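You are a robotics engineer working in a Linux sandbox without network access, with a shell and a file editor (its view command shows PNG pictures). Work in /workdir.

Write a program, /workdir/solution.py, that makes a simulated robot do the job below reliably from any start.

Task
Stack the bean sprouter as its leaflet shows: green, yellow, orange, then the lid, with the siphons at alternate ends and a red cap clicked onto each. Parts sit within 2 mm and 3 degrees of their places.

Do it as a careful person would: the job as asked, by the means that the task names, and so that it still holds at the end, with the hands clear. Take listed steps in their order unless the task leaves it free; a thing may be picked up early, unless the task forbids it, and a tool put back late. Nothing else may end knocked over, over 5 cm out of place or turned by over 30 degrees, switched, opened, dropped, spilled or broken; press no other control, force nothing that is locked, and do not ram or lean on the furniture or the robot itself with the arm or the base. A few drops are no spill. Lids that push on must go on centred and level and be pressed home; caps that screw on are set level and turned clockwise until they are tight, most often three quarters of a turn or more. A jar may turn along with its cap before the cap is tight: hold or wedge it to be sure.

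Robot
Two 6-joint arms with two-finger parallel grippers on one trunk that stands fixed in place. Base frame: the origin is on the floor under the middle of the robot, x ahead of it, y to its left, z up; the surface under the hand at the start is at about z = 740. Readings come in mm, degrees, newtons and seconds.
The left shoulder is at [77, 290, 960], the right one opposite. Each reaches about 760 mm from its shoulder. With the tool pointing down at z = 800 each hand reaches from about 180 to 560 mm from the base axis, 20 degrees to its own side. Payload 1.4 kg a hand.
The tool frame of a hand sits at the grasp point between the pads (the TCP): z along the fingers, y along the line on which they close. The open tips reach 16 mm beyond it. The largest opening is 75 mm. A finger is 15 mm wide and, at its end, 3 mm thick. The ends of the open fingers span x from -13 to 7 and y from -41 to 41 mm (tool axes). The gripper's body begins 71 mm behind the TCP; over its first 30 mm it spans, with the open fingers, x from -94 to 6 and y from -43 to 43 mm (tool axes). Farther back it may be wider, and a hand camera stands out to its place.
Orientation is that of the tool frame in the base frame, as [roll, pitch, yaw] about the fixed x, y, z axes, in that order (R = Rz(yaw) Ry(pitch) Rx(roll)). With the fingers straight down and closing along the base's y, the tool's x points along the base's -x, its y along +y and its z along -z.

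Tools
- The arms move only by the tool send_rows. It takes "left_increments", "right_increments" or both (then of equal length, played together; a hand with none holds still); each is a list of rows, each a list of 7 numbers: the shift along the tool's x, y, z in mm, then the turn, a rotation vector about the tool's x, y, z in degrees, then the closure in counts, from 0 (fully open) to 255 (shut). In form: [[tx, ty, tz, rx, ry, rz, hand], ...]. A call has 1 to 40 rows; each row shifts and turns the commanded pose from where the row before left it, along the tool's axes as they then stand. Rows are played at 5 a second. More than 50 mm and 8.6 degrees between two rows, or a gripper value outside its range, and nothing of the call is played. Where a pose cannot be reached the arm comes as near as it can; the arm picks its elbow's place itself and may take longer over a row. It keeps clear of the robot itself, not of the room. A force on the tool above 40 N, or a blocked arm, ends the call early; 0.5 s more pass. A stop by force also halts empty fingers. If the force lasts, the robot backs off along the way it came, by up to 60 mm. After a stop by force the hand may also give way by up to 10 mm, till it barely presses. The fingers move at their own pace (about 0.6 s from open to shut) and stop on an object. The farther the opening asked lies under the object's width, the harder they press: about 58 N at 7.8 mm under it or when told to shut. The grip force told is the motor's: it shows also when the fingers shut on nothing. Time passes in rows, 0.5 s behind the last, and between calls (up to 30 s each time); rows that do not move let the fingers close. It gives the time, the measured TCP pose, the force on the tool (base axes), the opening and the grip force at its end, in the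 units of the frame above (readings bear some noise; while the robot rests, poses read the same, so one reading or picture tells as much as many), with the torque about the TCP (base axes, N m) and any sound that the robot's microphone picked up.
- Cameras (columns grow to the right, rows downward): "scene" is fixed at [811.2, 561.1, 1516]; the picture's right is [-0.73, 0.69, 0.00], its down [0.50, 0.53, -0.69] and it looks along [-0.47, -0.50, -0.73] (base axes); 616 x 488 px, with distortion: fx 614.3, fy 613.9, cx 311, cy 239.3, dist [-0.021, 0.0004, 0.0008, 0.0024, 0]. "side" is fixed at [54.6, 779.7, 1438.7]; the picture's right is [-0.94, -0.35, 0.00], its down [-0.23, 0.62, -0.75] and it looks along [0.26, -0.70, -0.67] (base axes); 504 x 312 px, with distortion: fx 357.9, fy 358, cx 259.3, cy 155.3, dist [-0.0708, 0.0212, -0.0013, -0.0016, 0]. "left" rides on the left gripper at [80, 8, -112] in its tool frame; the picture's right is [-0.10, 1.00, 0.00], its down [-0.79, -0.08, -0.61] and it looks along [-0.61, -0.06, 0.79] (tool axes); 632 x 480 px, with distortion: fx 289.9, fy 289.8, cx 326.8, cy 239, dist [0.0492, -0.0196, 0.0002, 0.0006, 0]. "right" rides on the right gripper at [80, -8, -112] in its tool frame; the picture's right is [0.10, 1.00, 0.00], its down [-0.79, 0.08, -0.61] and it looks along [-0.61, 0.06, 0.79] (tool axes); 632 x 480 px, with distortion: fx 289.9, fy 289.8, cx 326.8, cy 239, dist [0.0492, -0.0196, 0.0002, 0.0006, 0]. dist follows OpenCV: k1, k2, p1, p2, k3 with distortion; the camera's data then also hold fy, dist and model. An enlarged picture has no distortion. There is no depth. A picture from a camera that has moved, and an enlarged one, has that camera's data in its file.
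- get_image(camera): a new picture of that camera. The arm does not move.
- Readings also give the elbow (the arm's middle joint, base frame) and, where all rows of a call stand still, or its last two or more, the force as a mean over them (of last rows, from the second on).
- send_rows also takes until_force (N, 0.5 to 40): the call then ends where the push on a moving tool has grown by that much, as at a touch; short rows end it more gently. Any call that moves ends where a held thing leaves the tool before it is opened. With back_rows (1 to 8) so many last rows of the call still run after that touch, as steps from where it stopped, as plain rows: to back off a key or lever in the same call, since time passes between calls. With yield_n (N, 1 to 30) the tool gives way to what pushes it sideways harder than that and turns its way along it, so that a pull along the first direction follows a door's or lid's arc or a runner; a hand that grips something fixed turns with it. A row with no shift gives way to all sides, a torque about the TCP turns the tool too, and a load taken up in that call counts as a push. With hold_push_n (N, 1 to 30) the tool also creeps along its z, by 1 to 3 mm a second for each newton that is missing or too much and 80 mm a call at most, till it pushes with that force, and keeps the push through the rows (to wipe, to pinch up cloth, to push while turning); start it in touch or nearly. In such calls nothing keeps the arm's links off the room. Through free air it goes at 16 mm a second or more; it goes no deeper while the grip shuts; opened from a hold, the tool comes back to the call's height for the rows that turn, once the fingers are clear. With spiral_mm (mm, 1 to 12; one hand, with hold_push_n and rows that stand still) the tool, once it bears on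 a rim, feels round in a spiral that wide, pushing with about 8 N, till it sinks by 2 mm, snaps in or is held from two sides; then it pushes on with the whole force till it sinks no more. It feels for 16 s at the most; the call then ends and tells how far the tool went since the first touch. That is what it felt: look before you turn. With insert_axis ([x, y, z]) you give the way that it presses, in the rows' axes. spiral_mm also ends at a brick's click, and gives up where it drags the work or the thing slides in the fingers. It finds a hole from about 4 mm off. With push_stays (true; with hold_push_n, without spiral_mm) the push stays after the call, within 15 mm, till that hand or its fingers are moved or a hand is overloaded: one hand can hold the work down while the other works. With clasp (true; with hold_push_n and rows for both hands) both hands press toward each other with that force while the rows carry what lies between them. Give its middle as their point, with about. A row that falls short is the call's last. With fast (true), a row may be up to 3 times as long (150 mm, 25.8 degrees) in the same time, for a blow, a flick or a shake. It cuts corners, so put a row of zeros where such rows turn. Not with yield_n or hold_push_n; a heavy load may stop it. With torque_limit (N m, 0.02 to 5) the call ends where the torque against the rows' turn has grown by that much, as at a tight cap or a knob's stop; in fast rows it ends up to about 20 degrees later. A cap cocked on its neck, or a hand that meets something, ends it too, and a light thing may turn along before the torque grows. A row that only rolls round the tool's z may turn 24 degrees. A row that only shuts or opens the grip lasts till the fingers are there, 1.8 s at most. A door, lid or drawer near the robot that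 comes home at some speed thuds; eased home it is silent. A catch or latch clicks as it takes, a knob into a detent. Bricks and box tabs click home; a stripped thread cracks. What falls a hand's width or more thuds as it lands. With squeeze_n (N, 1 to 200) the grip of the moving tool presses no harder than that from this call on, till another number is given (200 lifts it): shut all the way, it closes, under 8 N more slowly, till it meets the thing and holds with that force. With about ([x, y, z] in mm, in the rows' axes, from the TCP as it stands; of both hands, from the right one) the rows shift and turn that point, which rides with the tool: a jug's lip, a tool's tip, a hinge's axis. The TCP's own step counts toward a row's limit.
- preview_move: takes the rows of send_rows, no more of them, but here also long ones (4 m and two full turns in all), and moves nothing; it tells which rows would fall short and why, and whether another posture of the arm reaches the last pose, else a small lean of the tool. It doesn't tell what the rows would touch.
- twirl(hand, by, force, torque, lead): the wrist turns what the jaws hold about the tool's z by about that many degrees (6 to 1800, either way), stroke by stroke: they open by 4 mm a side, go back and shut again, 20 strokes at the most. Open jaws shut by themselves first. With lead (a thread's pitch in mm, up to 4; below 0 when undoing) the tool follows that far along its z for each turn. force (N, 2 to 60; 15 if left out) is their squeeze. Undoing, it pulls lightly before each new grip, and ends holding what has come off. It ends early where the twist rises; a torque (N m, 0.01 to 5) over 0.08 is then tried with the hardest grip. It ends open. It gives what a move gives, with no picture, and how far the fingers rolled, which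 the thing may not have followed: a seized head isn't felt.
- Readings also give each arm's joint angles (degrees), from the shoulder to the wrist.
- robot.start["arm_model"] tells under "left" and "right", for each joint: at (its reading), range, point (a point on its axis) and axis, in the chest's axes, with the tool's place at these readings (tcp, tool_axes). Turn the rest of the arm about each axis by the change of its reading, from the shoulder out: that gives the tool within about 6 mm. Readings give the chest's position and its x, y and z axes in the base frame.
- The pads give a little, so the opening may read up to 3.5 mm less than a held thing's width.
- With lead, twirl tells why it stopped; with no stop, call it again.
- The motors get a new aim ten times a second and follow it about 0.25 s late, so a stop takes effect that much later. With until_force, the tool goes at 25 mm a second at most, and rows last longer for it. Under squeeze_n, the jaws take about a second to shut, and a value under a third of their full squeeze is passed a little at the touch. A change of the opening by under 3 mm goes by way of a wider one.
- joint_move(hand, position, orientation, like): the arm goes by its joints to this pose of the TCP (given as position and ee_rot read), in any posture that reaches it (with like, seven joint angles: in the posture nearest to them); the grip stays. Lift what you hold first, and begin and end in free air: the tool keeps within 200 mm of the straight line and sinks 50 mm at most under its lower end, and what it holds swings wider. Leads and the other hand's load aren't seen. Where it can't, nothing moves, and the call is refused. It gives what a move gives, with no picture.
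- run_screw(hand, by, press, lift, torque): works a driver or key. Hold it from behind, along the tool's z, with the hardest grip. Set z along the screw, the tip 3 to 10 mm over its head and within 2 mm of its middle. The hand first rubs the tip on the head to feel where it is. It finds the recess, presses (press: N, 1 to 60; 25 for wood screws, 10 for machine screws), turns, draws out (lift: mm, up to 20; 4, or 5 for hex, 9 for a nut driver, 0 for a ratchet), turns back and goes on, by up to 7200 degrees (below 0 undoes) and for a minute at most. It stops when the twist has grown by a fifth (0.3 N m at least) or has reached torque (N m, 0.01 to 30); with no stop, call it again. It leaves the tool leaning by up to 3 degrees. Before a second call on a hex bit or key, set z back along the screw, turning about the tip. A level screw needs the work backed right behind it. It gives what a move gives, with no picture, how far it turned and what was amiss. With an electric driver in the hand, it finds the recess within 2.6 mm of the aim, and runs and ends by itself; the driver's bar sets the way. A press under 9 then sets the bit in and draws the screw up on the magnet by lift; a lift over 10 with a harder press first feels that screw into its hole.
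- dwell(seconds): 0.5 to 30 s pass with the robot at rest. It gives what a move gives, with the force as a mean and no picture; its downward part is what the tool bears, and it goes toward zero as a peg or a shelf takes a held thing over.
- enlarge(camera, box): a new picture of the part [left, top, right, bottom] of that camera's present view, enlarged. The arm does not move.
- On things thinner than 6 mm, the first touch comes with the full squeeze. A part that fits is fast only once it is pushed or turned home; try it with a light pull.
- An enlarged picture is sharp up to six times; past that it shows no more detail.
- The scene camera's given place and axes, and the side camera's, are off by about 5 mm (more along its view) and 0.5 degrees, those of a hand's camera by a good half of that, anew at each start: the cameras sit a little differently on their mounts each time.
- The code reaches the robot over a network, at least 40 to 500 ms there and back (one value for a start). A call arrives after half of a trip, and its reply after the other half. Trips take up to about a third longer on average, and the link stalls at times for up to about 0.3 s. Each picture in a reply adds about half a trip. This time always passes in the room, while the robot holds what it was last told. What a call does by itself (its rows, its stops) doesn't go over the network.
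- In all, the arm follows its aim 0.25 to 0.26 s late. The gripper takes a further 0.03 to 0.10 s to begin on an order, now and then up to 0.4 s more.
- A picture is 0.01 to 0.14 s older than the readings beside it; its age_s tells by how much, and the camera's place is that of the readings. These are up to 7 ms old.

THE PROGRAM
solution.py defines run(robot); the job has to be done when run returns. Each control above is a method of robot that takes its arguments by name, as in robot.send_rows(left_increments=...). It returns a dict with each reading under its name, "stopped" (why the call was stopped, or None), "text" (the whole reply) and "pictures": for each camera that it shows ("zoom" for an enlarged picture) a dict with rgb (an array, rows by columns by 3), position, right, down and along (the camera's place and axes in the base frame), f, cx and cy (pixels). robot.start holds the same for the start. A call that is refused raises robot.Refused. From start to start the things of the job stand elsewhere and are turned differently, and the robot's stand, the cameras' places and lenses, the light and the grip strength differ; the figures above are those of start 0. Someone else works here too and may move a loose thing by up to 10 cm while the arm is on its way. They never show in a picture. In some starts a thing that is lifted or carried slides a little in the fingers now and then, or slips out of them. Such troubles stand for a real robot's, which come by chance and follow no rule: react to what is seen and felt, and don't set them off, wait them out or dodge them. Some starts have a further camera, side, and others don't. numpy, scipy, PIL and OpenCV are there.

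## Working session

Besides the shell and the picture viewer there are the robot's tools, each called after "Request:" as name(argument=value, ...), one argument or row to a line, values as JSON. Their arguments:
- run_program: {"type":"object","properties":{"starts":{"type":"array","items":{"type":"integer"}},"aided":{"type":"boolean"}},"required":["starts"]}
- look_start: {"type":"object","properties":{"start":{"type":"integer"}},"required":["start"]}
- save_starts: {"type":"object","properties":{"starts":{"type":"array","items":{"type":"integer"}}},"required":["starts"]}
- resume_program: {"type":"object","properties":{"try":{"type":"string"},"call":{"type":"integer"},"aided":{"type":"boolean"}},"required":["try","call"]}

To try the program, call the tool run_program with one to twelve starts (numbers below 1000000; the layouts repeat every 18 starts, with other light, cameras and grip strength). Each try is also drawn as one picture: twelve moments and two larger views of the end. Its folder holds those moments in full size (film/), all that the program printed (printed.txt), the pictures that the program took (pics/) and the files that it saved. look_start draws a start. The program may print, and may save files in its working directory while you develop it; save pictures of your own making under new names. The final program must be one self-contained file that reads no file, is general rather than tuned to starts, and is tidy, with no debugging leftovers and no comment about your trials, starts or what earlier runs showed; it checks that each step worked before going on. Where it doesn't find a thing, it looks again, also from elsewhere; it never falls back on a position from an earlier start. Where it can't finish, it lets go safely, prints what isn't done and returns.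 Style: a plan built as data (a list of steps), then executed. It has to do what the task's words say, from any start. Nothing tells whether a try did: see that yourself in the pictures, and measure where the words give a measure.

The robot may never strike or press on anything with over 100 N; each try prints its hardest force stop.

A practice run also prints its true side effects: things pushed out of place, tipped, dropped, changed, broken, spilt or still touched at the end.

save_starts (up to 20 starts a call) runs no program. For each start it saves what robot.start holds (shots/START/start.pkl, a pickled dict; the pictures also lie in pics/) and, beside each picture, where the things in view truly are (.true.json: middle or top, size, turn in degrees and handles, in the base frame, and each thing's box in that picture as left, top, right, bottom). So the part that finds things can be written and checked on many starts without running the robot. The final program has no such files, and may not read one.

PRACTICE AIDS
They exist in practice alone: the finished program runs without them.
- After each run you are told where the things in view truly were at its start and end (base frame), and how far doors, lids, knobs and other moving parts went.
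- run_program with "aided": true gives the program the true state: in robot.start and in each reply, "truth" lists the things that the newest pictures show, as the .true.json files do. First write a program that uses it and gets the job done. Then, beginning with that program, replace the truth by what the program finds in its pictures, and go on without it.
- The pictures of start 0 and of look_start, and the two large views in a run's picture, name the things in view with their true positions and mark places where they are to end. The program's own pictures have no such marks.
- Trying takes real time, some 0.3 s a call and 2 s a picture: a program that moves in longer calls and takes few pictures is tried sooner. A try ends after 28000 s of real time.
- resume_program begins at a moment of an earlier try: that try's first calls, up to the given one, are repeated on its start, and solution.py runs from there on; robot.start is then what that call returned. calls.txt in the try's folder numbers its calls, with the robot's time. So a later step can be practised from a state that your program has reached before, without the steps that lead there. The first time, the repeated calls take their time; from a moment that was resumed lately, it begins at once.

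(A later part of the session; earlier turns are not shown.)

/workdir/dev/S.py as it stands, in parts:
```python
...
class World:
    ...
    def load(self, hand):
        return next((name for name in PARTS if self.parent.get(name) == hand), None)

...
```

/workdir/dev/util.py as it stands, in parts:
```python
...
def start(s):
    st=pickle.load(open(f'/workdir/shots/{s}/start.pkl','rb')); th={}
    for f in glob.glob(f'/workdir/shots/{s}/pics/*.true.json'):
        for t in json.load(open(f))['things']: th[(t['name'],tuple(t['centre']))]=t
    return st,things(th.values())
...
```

```bash
cd /workdir/dev; W=200 ./sm 28_35 | tail -22; echo; W=200 ./sm 28_30 | head -30
```

```text
426 PRINT cap onto orange: cap 1 not seen where expected 436 missing {'cap 1'} 441 missing {'cap 1'} 451 cap rests [(0 5 [0.98 0 0 0]) (180 -178 [0.68 0 0 0]) (90 84 [0.6 0 0 0]) (90 84 [0.56 0 0 0])]
451 MOVE cap 1 right cost 7 lean 20 
465 PRINT cap onto orange: the right hand fell short 
467 PRINT cap onto orange: the right hand fell short 
469 PRINT cap onto orange: the right hand fell short 
471 PRINT cap onto orange: the right hand fell short 
473 PRINT cap onto orange: the right hand fell short 
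475 PRINT cap onto orange: the right hand fell short 
477 PRINT cap onto orange: the right hand fell short 
479 PRINT cap onto orange: the right hand fell short 
481 PRINT cap onto orange: the right hand fell short 
483 PRINT cap onto orange: the right hand fell short 
485 PRINT cap onto orange: the right hand fell short 
487 PRINT cap onto orange: the right hand fell short 
489 PRINT cap onto orange: the right hand fell short 
489 PRINT Giving up: too many attempts 
491 PRINT withdrawing: the right hand fell short 
493 PRINT withdrawing: the right hand fell short 
495 PRINT withdrawing: the right hand fell short 
495 PRINT Not done: cap onto orange 
495 PRINT Not done: lid onto orange 


== 28_30
22 MOVE green left cost 0.7 lean 0 (1 -0.7) (0.5 -0.1) E[0.5 0 2.4] S[0.7 0.5 0.2] S[0.5 0 0] 
73 MOVE cap 2 left cost 6 lean 0 
95 PRINT cap onto green: cap 2 not seen where expected 103 cap rests [(90 -87 [0.58 0 0 0]) (0 -114 [0.55 0 0 0]) (90 94 [0.32 0 0 0]) (180 29 [0.31 0 0 0])] true [529 128 750] -67 tilt 0 err [-7.4 3.
104 MOVE cap 2 left cost 16.6 lean 90 
114 PRINT cap onto green: cap 2 not seen where expected 121 cap rests [(0 -180 [0.9 0 0 0]) (180 -99 [0.62 0 0 0]) (90 -139 [0.56 0 0 0]) (90 -139 [0.54 0 0 0])] true [529 128 750] -67 tilt 0 err [-5.
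122 MOVE cap 2 left cost 8.4 lean 0 
142 PRINT cap onto green: cap 2 not seen where expected 150 cap rests [(90 -86 [0.6 0 0 0]) (90 -86 [0.6 0 0 0]) (0 -179 [0.59 0 0 0]) (90 -2 [0.51 0 0 0])] true [529 128 750] -67 tilt 0 err [-7.2 2 -
151 MOVE cap 2 left cost 19 lean 90 
161 PRINT cap onto green: cap 2 not seen where expected 168 cap rests [(0 165 [0.91 0 0 0]) (180 -79 [0.61 0 0.05 0]) (90 -139 [0.6 0 0 0]) (90 -140 [0.55 0 0 0])] true [529 128 750] -67 tilt 0 err [-
169 MOVE cap 2 left cost 10.1 lean 0 (-0.5 0.2) E[-0.2 0.2 7.6] S[0.8 0.2 0.1] S[0.7 0 0.1] 
241 MOVE yellow left cost 1.1 lean 10 (-0.2 -0.4) E[-0.1 -0.4 2] S[0.6 0.4 0.1] S[0.6 0 0.1] 
298 MOVE cap 3 left cost 3.1 lean 20 
319 PRINT cap onto yellow: cap 3 has left the fingers 324 cap rests [(90 -116 [0.89 0.22 0.31 0.95]) (90 -115 [0.89 0.13 0.32 0.94]) (90 65 [0.79 0.17 0.19 0.3]) (90 64 [0.78 0.17 0.17 0.3])] true [44
326 PRINT cap onto yellow: no grasp brings cap 3 nearer to its place 
329 PRINT cap onto yellow: no grasp brings cap 3 nearer to its place 
332 PRINT cap onto yellow: no grasp brings cap 3 nearer to its place 
335 PRINT cap onto yellow: no grasp brings cap 3 nearer to its place 
338 PRINT cap onto yellow: no grasp brings cap 3 nearer to its place 
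341 PRINT cap onto yellow: no grasp brings cap 3 nearer to its place 
344 PRINT cap onto yellow: no grasp brings cap 3 nearer to its place 
347 PRINT cap onto yellow: no grasp brings cap 3 nearer to its place 
350 PRINT cap onto yellow: no grasp brings cap 3 nearer to its place 
353 PRINT cap onto yellow: no grasp brings cap 3 nearer to its place 
356 PRINT cap onto yellow: no grasp brings cap 3 nearer to its place 
359 PRINT cap onto yellow: no grasp brings cap 3 nearer to its place 
362 PRINT cap onto yellow: no grasp brings cap 3 nearer to its place 
362 PRINT Giving up: too many attempts 
366 PRINT Not done: cap onto yellow 
366 PRINT Not done: orange onto yellow 
```

```bash
cd /workdir/dev; W=230 ./lg 28_35 405 470 'fit#' | cut -c1-230; ls ../runs/028_start35; tail -5 ../runs/028_start35/calls.txt | cut -c1-300
```

```text
406 route left 45 18
407 rows left 18 [374.5 237.2 1013.2] F [1.5 0 1.8] gap 15.3 
410 route right 38 63
411 rows right 40 [187.8 48.1 920.5] F [-0.3 -3.5 -0.4] gap 37.7 
412 rows right 23 [188.5 54.2 798.7] F [-0.1 1 1] gap 37.7 
416 loosened cap 1 side cap 1
416 loosened vote 0.22
417 rows right 3 [190.6 52.5 786.7] F [0.1 0.8 0.3] gap 37.7 
422 rows right 6 [189.3 52.2 762] F [-1.1 -2 3.8] gap 37.7 
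426 PRINT cap onto orange: cap 1 not seen where expected
427 rows right 1 [189.3 52.2 762.1] F [0.3 -1.4 4.1] gap 37.7 
428 rows right 5 [188.8 51.3 792.6] F [0.9 0.9 -0.5] gap 37.7 
436 missing {'cap 1'}
441 missing {'cap 1'}
441 watch left 353 dist 425 elev 0.4 frame 0.02
442 route left 54 12
443 rows left 12 [258.8 301 890.4] F [0.8 1.1 -0.6] gap 15.3 
451 cap rests [(0 5 [0.98 0 0 0]) (180 -178 [0.68 0 0 0]) (90 84 [0.6 0 0 0]) (90 84 [0.56 0 0 0])] true [195 48 750] 104 tilt 0 err [-3 -9 0.9]
451 missing set()
451 MOVE cap 1 right cost 7 base orange grasp [0.9 0.9 23] lean 20 q [64 63 67 70 83 17] [49 48 65 76 108 -66] to [400.2 -46.5 862.2] off [-0.2 0.6 -1 2.4 1.3 -0.8]
451 watch left 494 dist 533 elev 0.42 frame 0.02
452 route left 63 9
453 rows left 9 [318.5 302.5 1067.6] F [-0.8 -0.2 -2.3] gap 15.3 
455 route right 9 48
456 rows right 40 [192.6 47.7 853.2] F [-0.4 -0.6 1.6] gap 37.7 
457 rows right 8 [191.6 48.7 799.7] F [0.4 -0.5 1.9] gap 37.7 
459 rows right 3 [186 56 792.4] F [-1.2 -3.1 1.3] gap 37.7 
460 rows right 1 [186 56 792.4] F [-1.4 -3.1 0.2] gap 37.7 
461 rows right 1 [186 56 792.4] F [-2.1 -2.3 -0.1] gap 37.7 
462 rows right 1 [186 56 792.4] F [-0.7 -2.7 1.3] gap 37.7 
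463 rows right 1 [186 56.1 792.4] F [-0.2 -2.1 1.1] gap 37.7 
465 rows right 6 [185 58 782.2] F [-0.9 -3.3 0.9] gap 37.7 arm can: row 4 (row 4: the arm would meet the robot's body; short by 4 mm and 0 degree
465 PRINT cap onto orange: the right hand fell short
466 rows right 1 [185 58 782.2] F [-1.4 -3.4 -0.2] gap 37.7 
467 rows right 5 [185.6 58.8 786.2] F [2.2 2.7 -1.5] gap 37.7 arm can: row 2 (row 2: the arm would meet the robot's body; short by 7 mm and 0 degree
467 PRINT cap onto orange: the right hand fell short
468 rows right 1 [185.6 58.7 786.1] F [1.1 1.6 -0.6] gap 37.7 
469 rows right 5 [185.6 58.8 786.1] F [1.2 2.6 -0.8] gap 37.7 arm can: row 1 (row 1: the arm would meet the robot's body; short by 8 mm and 0 degree
469 PRINT cap onto orange: the right hand fell short
470 rows right 1 [185.6 58.8 786.2] F [1.6 2.6 -1.3] gap 37.7 
calls.txt
film
film.png
fits
log.txt
pics
printed.txt
solution.py
491 495.4 s send_rows
492 496.3 s send_rows
493 497.1 s send_rows
494 497.9 s send_rows
495 498.8 s send_rows
```

```bash
cd /workdir/dev; W=230 ./lg 28_30 60 125 'xxxx' | grep -v -E 'fit#[0-9]+ \w+ (green|yellow|orange|lid|dish)' | cut -c1-230
```

```text
60 loosened right offsets right dish
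60 loosened dish right dish
60 loosened vote 0.01
60 enter [0.5 0 2.4 -0.1 0 0.1] relerr [-0.1 -0.4 0.4]
61 rows left 1 [462.6 235.6 814.7] F [1.5 -0.2 0.1] gap 15.6 
62 rows left 6 [463 235 857.3] F [-0.8 0 -2.3] gap 15.6 
66 sits green [0.7 0.5 0.2] [-0.3 -0.4] true [514 235 800] -93 tilt 0 err [-6.6 -1.6 0.5] true [515 235 763] -93 tilt 0 err [-7.3 -1.1 0]
70 sits green [0.5 0 0] [-0.3 -0.4] true [514 235 800] -93 tilt 0 err [-6.7 -1.7 0.3] true [515 235 763] -93 tilt 0 err [-7.4 -1.4 0.3]
70 stack green [-0.2 -0.5] t[-1 0] e[0.8 -0.5]
71 fit#198 left cap sup 0.79 seen 1.00 sur 5 sc 1.2 d [-1.6 1.7 1.8 0.1 0.2 0] true [417 247 750] -96 tilt 0 err [-7.3 -1.9 0.5]
71 fit#201 left cap sup 0.92 seen 1.00 sur 0.6 sc 1.2 d [-0.9 -0.4 -1.4 -0.1 0.1 0] true [417 247 750] -96 tilt 0 err [-6.9 -2.8 -2.4]
71 loosened left offsets left cap 3
71 fit#204 left cap sup 0.91 seen 1.00 sur 0.5 sc 1.2 d [-0.2 -0.2 -0.5 0 0 0] true [417 247 750] -96 tilt 0 err [-6.3 -2.4 -1.5]
71 loosened vote 0.1
72 fit#207 right cap sup 1.00 seen 0.67 sur 0.5 sc 1.2 d [-0.6 0.6 -0.5 0 0 0] true [286 122 750] 157 tilt 0 err [-8.6 -0.4 -0.4]
72 fit#208 right cap sup 0.95 seen 1.00 sur 2 sc 1.1 d [0.2 0.6 0.2 0 0 0] true [529 128 750] -67 tilt 0 err [-6.1 -0.7 0.4]
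73 MOVE cap 2 left cost 6 base green grasp [0.4 1.4 23] lean 0 q [25 64 56 60 90 -80] [8 50 71 58 90 80] to [505.8 191.7 789.9] off [-0.1 0.1 0.1 1.5 -0.1 0.5]
73 watch right 442 dist 457 elev 0.39 frame 0.0
74 route right 78 7
75 rows right 7 [526.2 -92.3 951.5] F [6 1.1 -0.3] gap 75.1 
78 route left 45 32
79 rows left 32 [529.3 122.8 802.3] F [1.1 0.2 0.4] gap 38.7 
80 fit#217 left cap sup 0.69 seen 0.29 sur 0.8 sc 7.5 d [-0.7 -2.5 0.7 -0.3 0 -0.1] true [529 128 750] -67 tilt 0 err [-6.9 -3.6 1.1]
80 fit#218 left cap sup 1.00 seen 0.18 sur 0.1 sc 7.5 d [-0.1 -0.2 -0.3 0 0 0] true [529 128 750] -67 tilt 0 err [-6.4 -1.2 0.1]
80 fit#219 left cap sup 1.00 seen 0.18 sur 0.1 sc 7.5 d [-0.1 -0.2 -0.3 0 0 0] true [529 128 750] -67 tilt 0 err [-6.4 -1.2 0.1]
81 rows left 3 [527.2 122.4 787.8] F [1.8 -0.9 0] gap 38.7 
82 rows left 1 [531.2 121.6 790.8] F [-5.6 1.9 0.4] gap 38.7 
83 rows left 1 [526.7 123.4 787.3] F [-2.5 0 -0.9] gap 38.7 
84 rows left 1 [531.6 121.4 793.5] F [2.7 -0.7 0.3] gap 38.7 
85 rows left 1 [528.4 122.3 788.6] F [-3.9 2 -0.2] gap 38.7 
89 fit#220 right cap sup 0.91 seen 0.56 sur 0.5 sc 4.7 d [-1.8 -0.6 -2.4 -0.2 0.2 0.1] true [529 128 750] -67 tilt 0 err [-8 -1.6 -2]
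90 rows left 5 [528.6 123.2 766.1] F [0 0.1 0.6] gap 38.7 
91 rows left 1 [528.5 122.9 762.6] F [-2.1 0.2 0.4] gap 38.7 
95 PRINT cap onto green: cap 2 not seen where expected
96 rows left 1 [528.7 122.8 762.7] F [-3.6 0.1 1] gap 38.7 
97 rows left 5 [528.5 122.2 794.5] F [0.5 0.6 -1.8] gap 38.7 
98 fit#223 left cap sup 1.00 seen 1.00 sur 1.5 sc 1.2 d [-1.5 -0.8 -2 0 -0.2 0] true [286 122 750] 157 tilt 0 err [-9.9 -1.1 -1.9]
100 fit#228 right cap sup 0.51 seen 0.75 sur 0.7 sc 4.6 d [-0.1 -3.8 1 0 0 0] true [529 128 750] -67 tilt 0 err [-7.5 5.8 1.5]
100 fit#229 right cap sup 0.47 seen 0.78 sur 0.4 sc 4.6 d [0 -5.9 -0.5 0 0 0] true [529 128 750] -67 tilt 0 err [-7.4 3.8 1]
100 fit#230 right cap sup 0.37 seen 0.89 sur 1 sc 4.5 d [-0.1 -3.6 -3.3 -20 0 0] true [529 128 750] -67 tilt 0 err [-11.4 9.7 -1.9]
100 fit#231 right cap sup 0.34 seen 0.77 sur 0.9 sc 4.6 d [-0.1 -2.4 -3.1 -16.5 0 0] true [529 128 750] -67 tilt 0 err [-10.4 7.6 -1.9]
100 fit#232 right cap sup 0.78 seen 0.76 sur 0.4 sc 4.7 d [-0.6 -0.6 -4.1 -3.7 0 0] true [529 128 750] -67 tilt 0 err [-7.5 5.5 -1.4]
100 fit#233 right cap sup 0.30 seen 0.89 sur 0.5 sc 4.6 d [0 -3.3 -2.4 -7.3 0 0] true [529 128 750] -67 tilt 0 err [-4.4 9.2 -2]
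100 fit#234 right cap sup 0.42 seen 1.00 sur 0.5 sc 4.6 d [0.3 3 -2.9 6.9 0 0] true [529 128 750] -67 tilt 0 err [-4.5 7.9 -2.3]
100 fit#235 right cap sup 0.28 seen 0.71 sur 0.6 sc 4.6 d [-0.1 10.1 3 6.7 0 0] true [529 128 750] -67 tilt 0 err [-3.2 1.3 -1.9]
100 fit#236 right cap sup 0.72 seen 0.76 sur 0.3 sc 4.5 d [-0.2 -0.4 6.1 -2.9 0 0] true [529 128 750] -67 tilt 0 err [-7.4 3.6 -1.8]
100 fit#237 right cap sup 0.27 seen 0.86 sur 0.3 sc 4.5 d [0 1.6 4.8 1.4 0 0] true [529 128 750] -67 tilt 0 err [-3.1 7.2 -2]
103 fit#238 right cap sup 0.87 seen 0.63 sur 0.8 sc 4.6 d [0.4 -6.3 -1.1 0 0 0] true [529 128 750] -67 tilt 0 err [-7.2 -0.5 0.3]
103 fit#239 right cap sup 0.80 seen 0.65 sur 1.3 sc 4.7 d [-0.3 -5.4 1.6 0 0 0] true [529 128 750] -67 tilt 0 err [-7.1 -1.7 -0.5]
103 fit#240 right cap sup 0.71 seen 0.76 sur 0.1 sc 4.7 d [-0.1 0.1 -0.3 0.7 0 0] true [529 128 750] -67 tilt 0 err [-7.4 5.2 -1.3]
103 fit#241 right cap sup 0.76 seen 0.76 sur 0.3 sc 4.5 d [-0.4 0 0.6 -0.2 0 0] true [529 128 750] -67 tilt 0 err [-7.3 3 -1.5]
103 fit#242 right cap sup 0.76 seen 0.76 sur 0.3 sc 4.5 d [-0.4 0 0.6 -0.2 0 0] true [529 128 750] -67 tilt 0 err [-7.3 3 -1.5]
103 fit#243 right cap sup 0.87 seen 0.63 sur 0.8 sc 4.6 d [0.4 -6.3 -1.1 0 0 0] true [529 128 750] -67 tilt 0 err [-7.2 -0.5 0.3]
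103 fit#244 right cap sup 0.71 seen 0.76 sur 0.1 sc 4.7 d [-0.1 0.1 -0.3 0.7 0 0] true [529 128 750] -67 tilt 0 err [-7.4 5.2 -1.3]
103 fit#245 right cap sup 0.80 seen 0.65 sur 1.3 sc 4.7 d [-0.3 -5.4 1.6 0 0 0] true [529 128 750] -67 tilt 0 err [-7.1 -1.7 -0.5]
103 cap rests [(90 -87 [0.58 0 0 0]) (0 -114 [0.55 0 0 0]) (90 94 [0.32 0 0 0]) (180 29 [0.31 0 0 0])] true [529 128 750] -67 tilt 0 err [-7.4 3.6 -1.8]
103 fit#246 right cap sup 0.76 seen 0.76 sur 0.3 sc 4.5 d [-0.4 0 0.6 -0.2 0 0] true [529 128 750] -67 tilt 0 err [-7.3 3 -1.5]
104 MOVE cap 2 left cost 16.6 base None grasp [-12 0 10] lean 90 q [25 68 49 63 90 -62] [28 45 94 42 90 -92] to [451.5 151.4 751] off [-0.4 0 0.3 1.7 0.2 0.2]
104 watch right 300 dist 385 elev 0.41 frame 0.0
106 route right 42 34
107 rows right 34 [319.3 -10.2 899.2] F [0.3 -0.7 1.2] gap 75.1 
109 route left 33 28
110 rows left 28 [527.1 125.2 799.2] F [0.4 -0.2 0.4] gap 38.7 
114 fit#253 right cap sup 0.20 seen 1.00 sur 0.4 sc 4.3 d [-0.8 -1.9 -3.9 -0.4 0.3 -0.1] true [529 128 750] -67 tilt 0 err [-9.4 7.1 -1]
114 fit#254 right cap sup 0.21 seen 1.00 sur 0.9 sc 4.3 d [-2.2 -2.5 -3.4 0.1 0.8 -0.3] true [529 128 750] -67 tilt 0 err [-10.1 6.6 0.2]
114 fit#255 right cap sup 0.19 seen 1.00 sur 0.5 sc 4.3 d [-0.7 -1.8 -4.2 -1.6 0.1 0] true [529 128 750] -67 tilt 0 err [-9.1 7.5 -1.2]
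114 PRINT cap onto green: cap 2 not seen where expected
117 fit#262 right cap sup 0.90 seen 1.00 sur 1.4 sc 1.2 d [0.7 1.6 -0.9 0 0 0] true [286 122 750] 157 tilt 0 err [-9 1 -0.9]
118 fit#265 right cap sup 0.89 seen 1.00 sur 1.1 sc 4.4 d [1.6 0.5 -0.9 0 -0.1 0] true [529 128 750] -67 tilt 0 err [-5.4 1 -0.4]
118 fit#266 right cap sup 0.67 seen 1.00 sur 1.3 sc 4.4 d [0.3 -1 1 0.1 0 0] true [529 128 750] -67 tilt 0 err [-7.2 -0.5 -0.5]
118 fit#267 right cap sup 0.23 seen 1.00 sur 0.4 sc 4.4 d [-0.1 4.9 -0.1 5.8 0 0] true [529 128 750] -67 tilt 0 err [-7.1 4.4 -1.9]
118 fit#268 right cap sup 0.52 seen 1.00 sur 0.6 sc 4.5 d [0.7 -0.1 2.3 4.1 0 0] true [529 128 750] -67 tilt 0 err [-4.7 1.5 -2.7]
118 fit#269 right cap sup 0.51 seen 1.00 sur 2.6 sc 4.5 d [0.7 6.7 3.7 48.9 0.1 0.1] true [529 128 750] -67 tilt 0 err [-5.8 0.6 -2.7]
118 fit#270 right cap sup 0.16 seen 1.00 sur 0.4 sc 4.4 d [0 -4.9 -4.8 -0.8 0 0] true [529 128 750] -67 tilt 0 err [-0.2 0.5 -2]
118 fit#271 right cap sup 0.57 seen 1.00 sur 2.2 sc 4.3 d [0.7 -6.3 2.2 -40.8 0 0] true [529 128 750] -67 tilt 0 err [-6.6 -0.1 -2.7]
118 fit#272 right cap sup 0.53 seen 1.00 sur 0.7 sc 4.3 d [0.7 1.4 0.2 4.1 0 0] true [529 128 750] -67 tilt 0 err [-6.6 -0.1 -2.7]
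118 fit#273 right cap sup 0.24 seen 1.00 sur 1.3 sc 4.3 d [0 2.1 0.7 26.1 0 0] true [529 128 750] -67 tilt 0 err [-9.4 0.8 -2]
118 fit#274 right cap sup 0.37 seen 1.00 sur 0.6 sc 4.4 d [-0.3 -5.5 -2.8 8.9 0 0] true [529 128 750] -67 tilt 0 err [-14.1 -2.5 -1.7]
121 fit#275 right cap sup 0.90 seen 1.00 sur 0.5 sc 4.4 d [0.9 0.8 -0.5 0 -0.1 0] true [529 128 750] -67 tilt 0 err [-4.5 1.8 -0.9]
121 fit#276 right cap sup 0.74 seen 1.00 sur 0.9 sc 4.4 d [-1.7 1.4 0.9 0 0 0] true [529 128 750] -67 tilt 0 err [-5.6 0.9 -1.5]
121 fit#277 right cap sup 0.54 seen 1.00 sur 0.7 sc 4.5 d [0.6 0 0 0 0 0] true [529 128 750] -67 tilt 0 err [-4.7 1.5 -3.3]
121 fit#278 right cap sup 0.53 seen 1.00 sur 0.4 sc 4.5 d [0.4 0 2.6 0.2 0 0] true [529 128 750] -67 tilt 0 err [-3.8 2.4 -3.2]
121 fit#279 right cap sup 0.56 seen 1.00 sur 0.5 sc 4.3 d [0.5 0 -1 -0.1 0 0] true [529 128 750] -67 tilt 0 err [-5.8 0.6 -3.1]
121 fit#280 right cap sup 0.54 seen 1.00 sur 0.4 sc 4.3 d [0.5 0 -1.1 0 0 0] true [529 128 750] -67 tilt 0 err [-5.7 0.7 -3.1]
121 fit#281 right cap sup 0.90 seen 1.00 sur 0.5 sc 4.4 d [0.9 0.8 -0.5 0 -0.1 0] true [529 128 750] -67 tilt 0 err [-4.5 1.8 -0.9]
121 fit#282 right cap sup 0.74 seen 1.00 sur 0.9 sc 4.4 d [-1.7 1.4 0.9 0 0 0] true [529 128 750] -67 tilt 0 err [-5.6 0.9 -1.5]
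121 fit#283 right cap sup 0.56 seen 1.00 sur 0.5 sc 4.3 d [0.5 0 -1 -0.1 0 0] true [529 128 750] -67 tilt 0 err [-5.8 0.6 -3.1]
121 fit#284 right cap sup 0.54 seen 1.00 sur 0.4 sc 4.3 d [0.5 0 -1.1 0 0 0] true [529 128 750] -67 tilt 0 err [-5.7 0.7 -3.1]
121 cap rests [(0 -180 [0.9 0 0 0]) (180 -99 [0.62 0 0 0]) (90 -139 [0.56 0 0 0]) (90 -139 [0.54 0 0 0])] true [529 128 750] -67 tilt 0 err [-5.4 1 -0.4]
121 fit#285 right cap sup 0.90 seen 1.00 sur 0.5 sc 4.4 d [0.9 0.8 -0.5 0 -0.1 0] true [529 128 750] -67 tilt 0 err [-4.5 1.8 -0.9]
122 MOVE cap 2 left cost 8.4 base green grasp [0.4 1.4 23] lean 0 q [25 64 56 59 90 -80] [8 50 72 58 90 80] to [504.3 191.8 789.9] off [-0.1 -0.2 0.3 1.9 0.1 0.4]
122 watch right 450 dist 457 elev 0.39 frame 0.0
124 route right 40 35
125 rows right 35 [527.7 -93.6 957.8] F [-4.7 -0.9 -2.5] gap 75.1 
```

```bash
cd /workdir/dev; ls ../runs/028_start30/pics | sed -n 1,400p | grep -E '^0(7[89]|8|9)' | tr '\n' ' '; cat sf.py | head -40; ls ../runs/028_start35/pics | grep -E '^4[0-3]' | grep png | tr '\n' ' '
```

```text
078_zoom.json 078_zoom.png 079_left.json 079_left.png 080_right.json 080_right.png 082_scene.json 082_scene.png 090_zoom.json 090_zoom.png 096_zoom.json 096_zoom.png 098_zoom.json 098_zoom.png 099_zoom.json 099_zoom.png from util import *
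ims=[]
for a in sys.argv[1:]:
    r,ns=a.split(':')
    for n in ns.split(','):
        v,args,f0,tr=loadfit(r,n); f=fit_pose(v,*args); im=draw(v)
        cv2.putText(im,f'{r}:{n} {v.camera} {args[0]} {f.support:.2f} {f.seen:.2f} {f.surprise:.1f}',(5,22),0,.7,(255,255,0),2); ims.append(im)
mont(ims,3 if len(ims)>4 else 2,sc=.75 if len(ims)>4 else 1)
400_zoom.png 401_zoom.png 402_zoom.png 406_left.png 407_zoom.png 408_zoom.png 409_zoom.png 411_left.png 412_zoom.png 413_zoom.png 414_zoom.png 418_left.png 419_zoom.png 420_zoom.png 421_zoom.png 423_left.png 424_zoom.png 425_zoom.png 426_zoom.png 429_zoom.png 430_zoom.png 431_zoom.png 432_zoom.png 433_zoom.png 434_zoom.png 435_zoom.png 436_zoom.png 437_left.png 438_right.png 439_scene.png 
```

View /workdir/runs/028_start30/film.png

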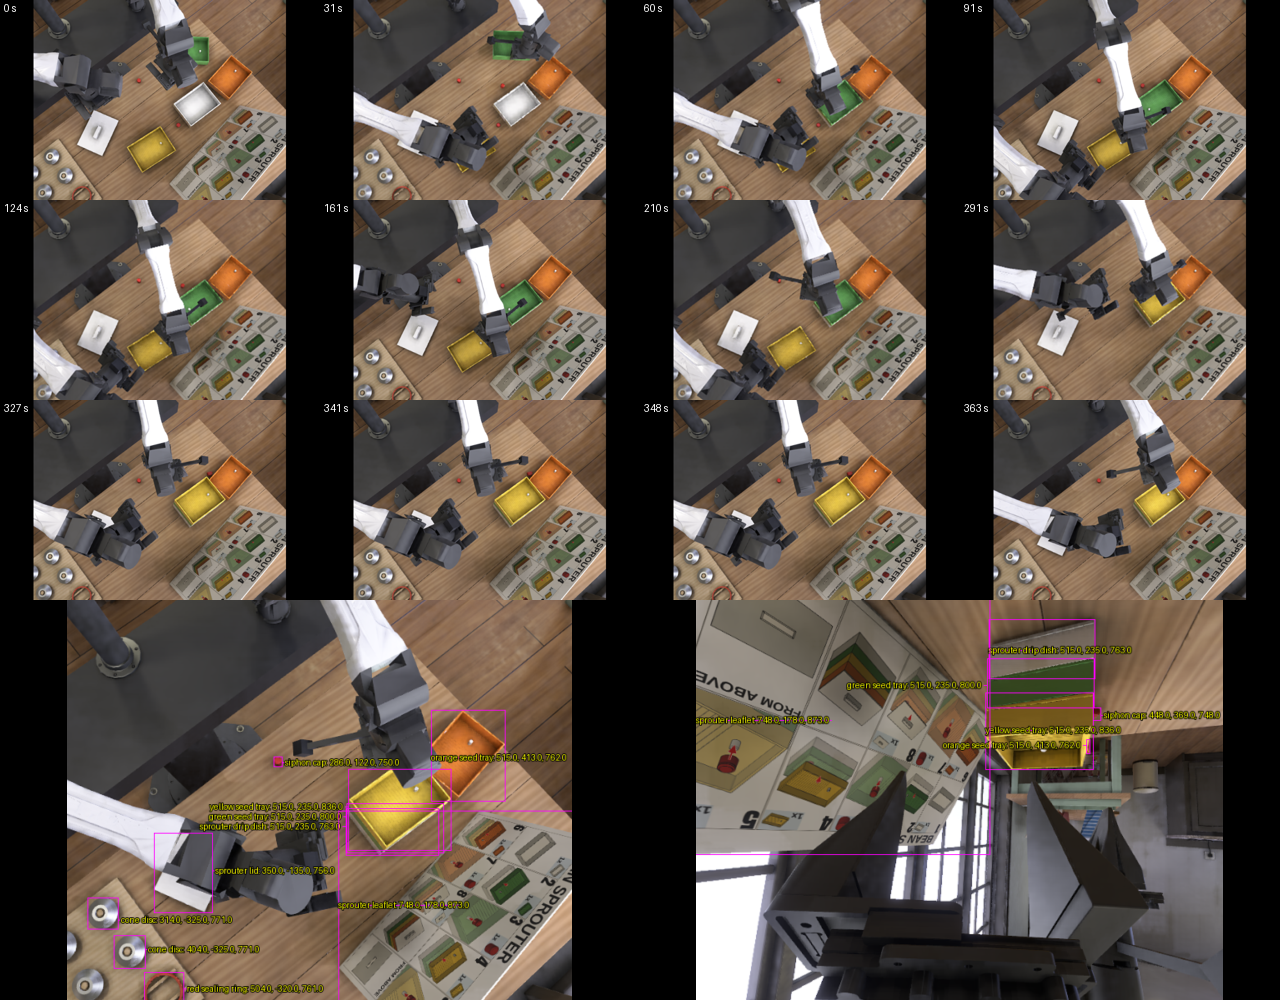

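View /workdir/runs/028_start35/film.png

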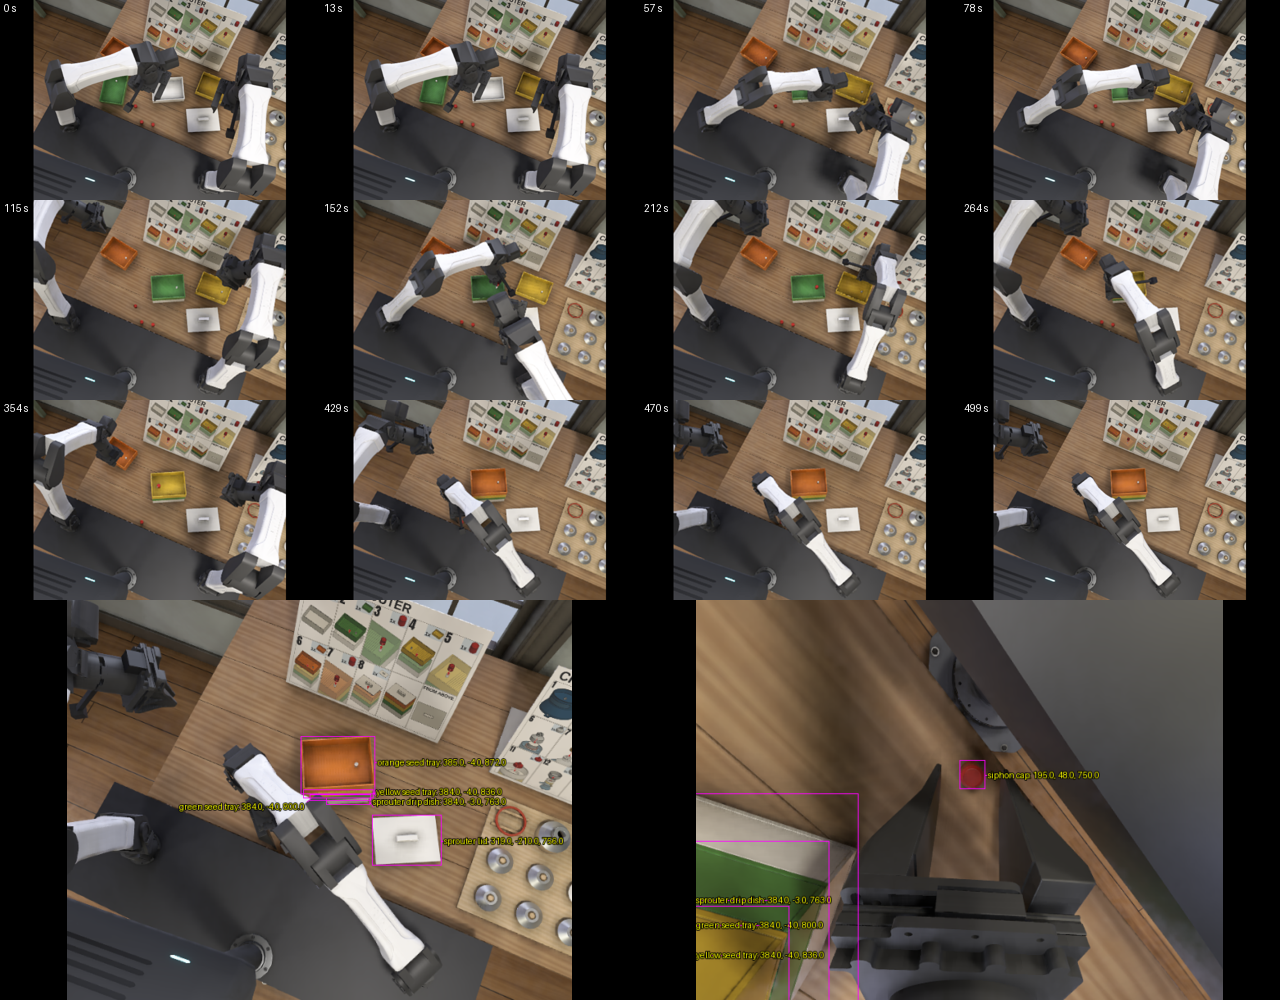

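```bash
cd /workdir/dev; W=250 ./lg 28_35 0 9999 | grep MOVE; W=250 ./lg 28_35 412 426 'xxx' | grep 'fit#' | head -20; python3 - <<'EOF'
import pickle,numpy as np,glob
np.set_printoptions(precision=1,suppress=True,linewidth=200)
s=pickle.load(open(sorted(glob.glob('/workdir/shots/*/start.pkl'))[0],'rb'))
for h in ('left','right'):
    m=s['arm_model'][h]
    print(h, np.array(m['point'])+s['chest position'], m['range'])
EOF
```

```text
26 MOVE green left cost 0.7 base dish grasp [-1.5 -53.5 37] lean 0 q [21 24 126 30 90 35] [51 52 68 60 90 -12] to [383 -5 778] off [0.8 -0.5 0.5 -0.1 0.7 -0.3]
95 MOVE cap 3 right cost 2.2 base green grasp [0.4 -1.4 23] lean 0 q [68 59 68 54 90 -37] [40 50 72 58 90 -32] to [400.9 -43.3 790.1] off [-0.1 0.6 -0.4 1.9 1.1 -0.8]
125 MOVE cap 3 left cost 2 base green grasp [0.4 1.4 23] lean 0 q [53 27 128 26 90 -52] [40 54 64 62 90 97] to [401.6 -43.6 790] off [0.3 0.3 -0.6 0.2 -0.3 -1.2]
203 MOVE yellow right cost 0.9 base green grasp [-1.5 53.5 37] lean 0 q [6 55 70 55 90 96] [50 33 92 55 90 -66] to [382.3 -6.7 814] off [0.4 0.8 -0.1 2.2 2 -0.9]
277 MOVE cap 2 right cost 3.1 base yellow grasp [0.9 -0.9 23] lean 20 q [46 32 126 22 70 91] [35 39 88 50 70 99] to [362.7 28.8 825.8] off [-0.5 1.3 -1.1 2.7 1.9 -1.3]
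337 MOVE orange left cost 1 base yellow grasp [-2.9 -53.5 36.6] lean 10 q [2 32 111 38 80 -100] [51 37 76 57 88 -13] to [381.4 -8.5 850.1] off [1.1 0.2 0.3 -0.1 0.5 -0.7]
404 MOVE cap 1 right cost 7.8 base orange grasp [-0.1 0 23.1] lean 10 q [63 52 84 53 84 33] [46 32 87 59 100 -100] to [400.1 -46.2 862.2] off [-0.2 0.6 -1 2.5 1.3 -0.8]
451 MOVE cap 1 right cost 7 base orange grasp [0.9 0.9 23] lean 20 q [64 63 67 70 83 17] [49 48 65 76 108 -66] to [400.2 -46.5 862.2] off [-0.2 0.6 -1 2.4 1.3 -0.8]
416 fit#700 side cap sup 0.59 seen 0.64 sur 2.3 sc 2.1 d [0.3 -2.3 -1.8 0 0.1 0] true [195 48 750] 104 tilt 0 err [-2.4 -4.2 -2.7]
416 fit#701 side cap sup 1.00 seen 0.61 sur 0.4 sc 2.1 d [0.5 -3 -1.1 0 0 0] true [195 48 750] 104 tilt 0 err [-2.3 -5 -2]
416 fit#702 side cap sup 1.00 seen 0.61 sur 0.3 sc 2.1 d [0.1 -1 -1.1 0 0 0] true [195 48 750] 104 tilt 0 err [-2.3 -5 -2.1]
421 fit#703 side cap sup 1.00 seen 0.37 sur 0.2 sc 2.1 d [0 -0.5 -0.6 0 0 0] true [195 48 750] 104 tilt 0 err [-2.3 -4.5 -1.5]
left [[  60.2  299.9  919.2]
 [  77.6  290.   960.1]
 [  77.6  290.   960.1]
 [ 131.1  259.4 1216.8]
 [ 349.9  134.4 1205.9]
 [ 384.5  114.7 1132. ]
 [ 350.1  134.  1096.6]] [[-148.0, 173.0], [-88.0, 118.0], [0.0, 0.0], [2.0, 175.0], [-88.0, 88.0], [2.0, 178.0], [-118.0, 118.0]]
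right [[  60.2 -300.1  919.2]
 [  77.3 -289.8  960.1]
 [  77.3 -289.8  960.1]
 [ 139.6 -252.4 1213.9]
 [ 354.7 -123.1 1238.8]
 [ 388.7 -102.7 1164.8]
 [ 355.  -123.2 1129.5]] [[-148.0, 173.0], [-88.0, 118.0], [0.0, 0.0], [2.0, 175.0], [-88.0, 88.0], [2.0, 178.0], [-118.0, 118.0]]
```

```bash
cd /workdir/dev; W=250 ./sm 28_25 | tail -12;  W=250 ./lg 28_25 0 9999 'fit#|loosened' | grep -B7 -A3 -m1 'was stopped' ; W=250 ./lg 28_25 | grep MOVE | tail -5;  echo; W=250 ./lg 28_24 | grep ' stack '; W=200 ./sm 28_24
```

```text
19 MOVE green left cost 2.3 lean 20 (1.6 2) (0.3 0.3) E[0.4 -0.1 0.4] S[0.8 0.1 0.1] S[0.4 0 0.1] 
74 MOVE cap 3 right cost 1.8 lean 0 (-0.6 1.5) (0 0.5) E[-0.1 0.1 8.5] S[0.2 0 0.1] S[0.1 0 0.1] 
143 MOVE yellow right cost 1.7 lean 10 (0 0.1) E[0.3 -0.7 1.8] (-0.2 -0.3) E[0.3 0.3 1.2] S[0.6 0 0.2] S[0.7 0 0] 
210 MOVE cap 2 right cost 4.3 lean 30 (-0.6 1.5) (-1.1 0.6) (-1.4 -0.5) (-0.8 0.4) E[0.1 0.5 8.3] S[0.9 0 0.1] S[1.1 0 0.1] 
309 MOVE yellow right cost 1.8 lean 20 (0.2 0.1) E[-0.5 -0.4 1.8] (0.9 -0.2) (0.6 0.3) E[-0.2 0.2 1.4] S[0.1 0.4 0.2] S[0.1 0 0] 
372 MOVE orange left cost 3.6 lean 30 (3.3 2.4) (0.9 -0.1) (-1.1 0.6) (-0.7 -0.1) E[0.1 0.1 0.4] S[0.5 0 0.6] S[0.4 0 0.3] 
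447 MOVE cap 1 right cost 3.1 lean 20 (-0.7 -2.5) (-0.8 -1.4) (-0.8 -2.9) (-3.8 -0.2) (3.1 4.2) E[2.8 1.7 7.5] 550 unclicked [5.9 2 6.8 1 -0.9 0] 559 unclicked [6.1 2.1 6.4 1.7 -1.2 0] 
560 PRINT cap onto orange: the right hand was stopped: stopped in row 2 (right hand): the force on the tool passed its limit at 42 N (the readings are from after the stop); the commanded pose is now the measured one 
572 PRINT cap onto orange: the right hand was stopped: stopped in row 4 (right hand): the force on the tool passed its limit at 42 N (the readings are from after the stop); the commanded pose is now the measured one 586 cap rests [(0 131 [0.98 0 0.1 
588 MOVE cap 1 right cost 3.7 lean 20 (0 0.9) (0.3 0) E[0.8 -0.3 8] S[0.8 0.1 0.1] S[0.8 0 0.1] 
657 MOVE lid right cost 2.7 lean 30 (0.9 -1.8) (-0.1 -1) (0.2 -0.2) E[0.3 0.2 2.9] S[0.6 0.2 0.7] S[0.5 0 0.1] 

541 rows right 5 [476 -64.6 877] F [-0.1 0.4 20] gap 14.6 
541 enter [2.8 1.7 7.5 0.1 -0.2 0] relerr [-8.8 -1.1 7.8]
542 rows right 4 [474.5 -66.2 869.8] F [-2.4 -1.7 28] gap 14.6 
550 unclicked [5.9 2 6.8 1 -0.9 0]
551 rows right 3 [474.6 -65.6 867.3] F [-2.9 -1.1 36.4] gap 14.6 
559 unclicked [6.1 2.1 6.4 1.7 -1.2 0]
560 rows right 3 [479 -63.6 876.7] F [-4.7 -3.1 11] gap 14.6 stopped in row 2 (right hand): the force on the tool passed its limit at 42 N (the readings are from after the stop); the commanded pose is now the measured one 
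560 PRINT cap onto orange: the right hand was stopped: stopped in row 2 (right hand): the force on the tool passed its limit at 42 N (the readings are from after the stop); the commanded pose is now the measured one
561 rows right 6 [477.9 -64.9 906.7] F [-2.4 -2.6 -0.2] gap 14.6 
561 watch left 243 dist 349 elev 0.45 frame 0.0
562 route left 72 16
309 MOVE yellow right cost 1.8 base green grasp [-4.1 -53.5 36] lean 20 q [25 45 72 48 102 36] [25 44 72 47 102 36] to [519.5 -56.5 814.4] off [0 -1.4 2.2 -4.8 -1.4 5.1]
372 MOVE orange left cost 3.6 base yellow grasp [73.5 -5.3 35.2] lean 30 q [19 48 88 17 101 19] [36 51 54 63 63 -64] to [518.7 -56.1 850.4] off [-1.7 1.2 -2.5 1.3 0 1.3]
447 MOVE cap 1 right cost 3.1 base orange grasp [-2.1 -3.6 22] lean 20 q [52 48 87 25 87 -7] [32 41 70 49 95 14] to [477.5 -46.7 862.4] off [-0.7 -0.8 0.4 -4 -2.6 4.8]
588 MOVE cap 1 right cost 3.7 base orange grasp [1.1 -4 22] lean 20 q [50 49 85 34 74 -53] [32 42 69 50 95 14] to [477.6 -46.4 862] off [0 -1 1.8 -3.1 -0.6 4.9]
657 MOVE lid right cost 2.7 base orange grasp [5.3 0 30.2] lean 30 q [7 28 122 33 120 96] [32 44 59 55 111 41] to [519.7 -55.6 886.5] off [0.3 -1.2 1.6 -4.8 -1.4 5.1]

78 stack green [0.1 0.2] t[0 1] e[0.1 -0.8]
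151 stack green [0.4 0.4] t[1 1] e[-0.6 -0.6]
199 stack green [0 0.4] t[1 1] e[-1 -0.6] yellow [0.2 0.2] t[1 0] e[-0.8 0.2]
263 stack green [0.2 0] t[1 1] e[-0.8 -1] yellow [1.1 0.5] t[2 1] e[-0.9 -0.5]
372 stack green [0.2 0] t[1 1] e[-0.8 -1] yellow [0 0.2] t[1 0] e[-1 0.2] orange [-0.5 1.2] t[0 1] e[-0.5 0.2]
434 stack green [0.4 0.4] t[1 1] e[-0.6 -0.6] yellow [0.7 0.3] t[1 0] e[-0.3 0.3] orange [0.2 0.9] t[0 1] e[0.2 -0.1]
563 stack green [0.6 -0.5] t[1 0] e[-0.4 -0.5] yellow [0.7 -1] t[1 -1] e[-0.3 0] orange [1.1 -1.2] t[2 -1] e[-0.9 -0.2] lid [0.7 -1.2] t[2 -2] e[-1.3 0.8]
== 28_24
26 MOVE green left cost 1.2 lean 10 (1.5 0.5) (0.2 0.3) E[-0.3 0.1 3.5] S[0.3 0.6 0.2] S[0.2 0 0] 
81 MOVE cap 3 left cost 2.6 lean 0 (0.9 0.7) (0.1 0.2) E[-0.7 0.2 9] S[0.9 0.1 0.2] S[0.5 0 0.1] 
154 MOVE yellow right cost 4 lean 30 (0 0) E[0.5 -0.3 2.4] S[0.2 0.2 0.1] S[0.3 0 0.1] 
202 MOVE cap 2 left cost 4.9 lean 30 (-2.2 -0.9) (0.5 0.4) E[0.8 0.5 7.3] S[0.5 0.2 0.2] S[1.1 0 0.3] 
266 MOVE orange left cost 5.1 lean 0 
302 MOVE orange left cost 1.6 lean 20 (1.6 1.3) (1 -0.2) (0.8 0.3) E[0.5 1.4 3] (0.8 -0.7) E[0.1 -0.6 2.7] S[0.9 1.3 0.3] S[1.2 0 0.1] 
375 MOVE cap 1 left cost 3.1 lean 20 (-0.2 -0.3) E[0.4 -0.2 8.9] S[0.8 0.3 0] S[0.8 0 0] 
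437 MOVE lid right cost 5.5 lean 0 
466 MOVE lid left cost 2.9 lean 30 (0 0.3) E[-0.4 0.4 4.4] E[-0.8 -1.5 0.6] (1.9 0.5) (0.3 1.2) E[0.4 2.2 7.7] (1 1.1) E[-0.6 -1.2 0.9] (1.5 0.9) E[0.6 -0.2 2.6] S[1 0.7 0.4] S[0.4 0 0.1] 
```

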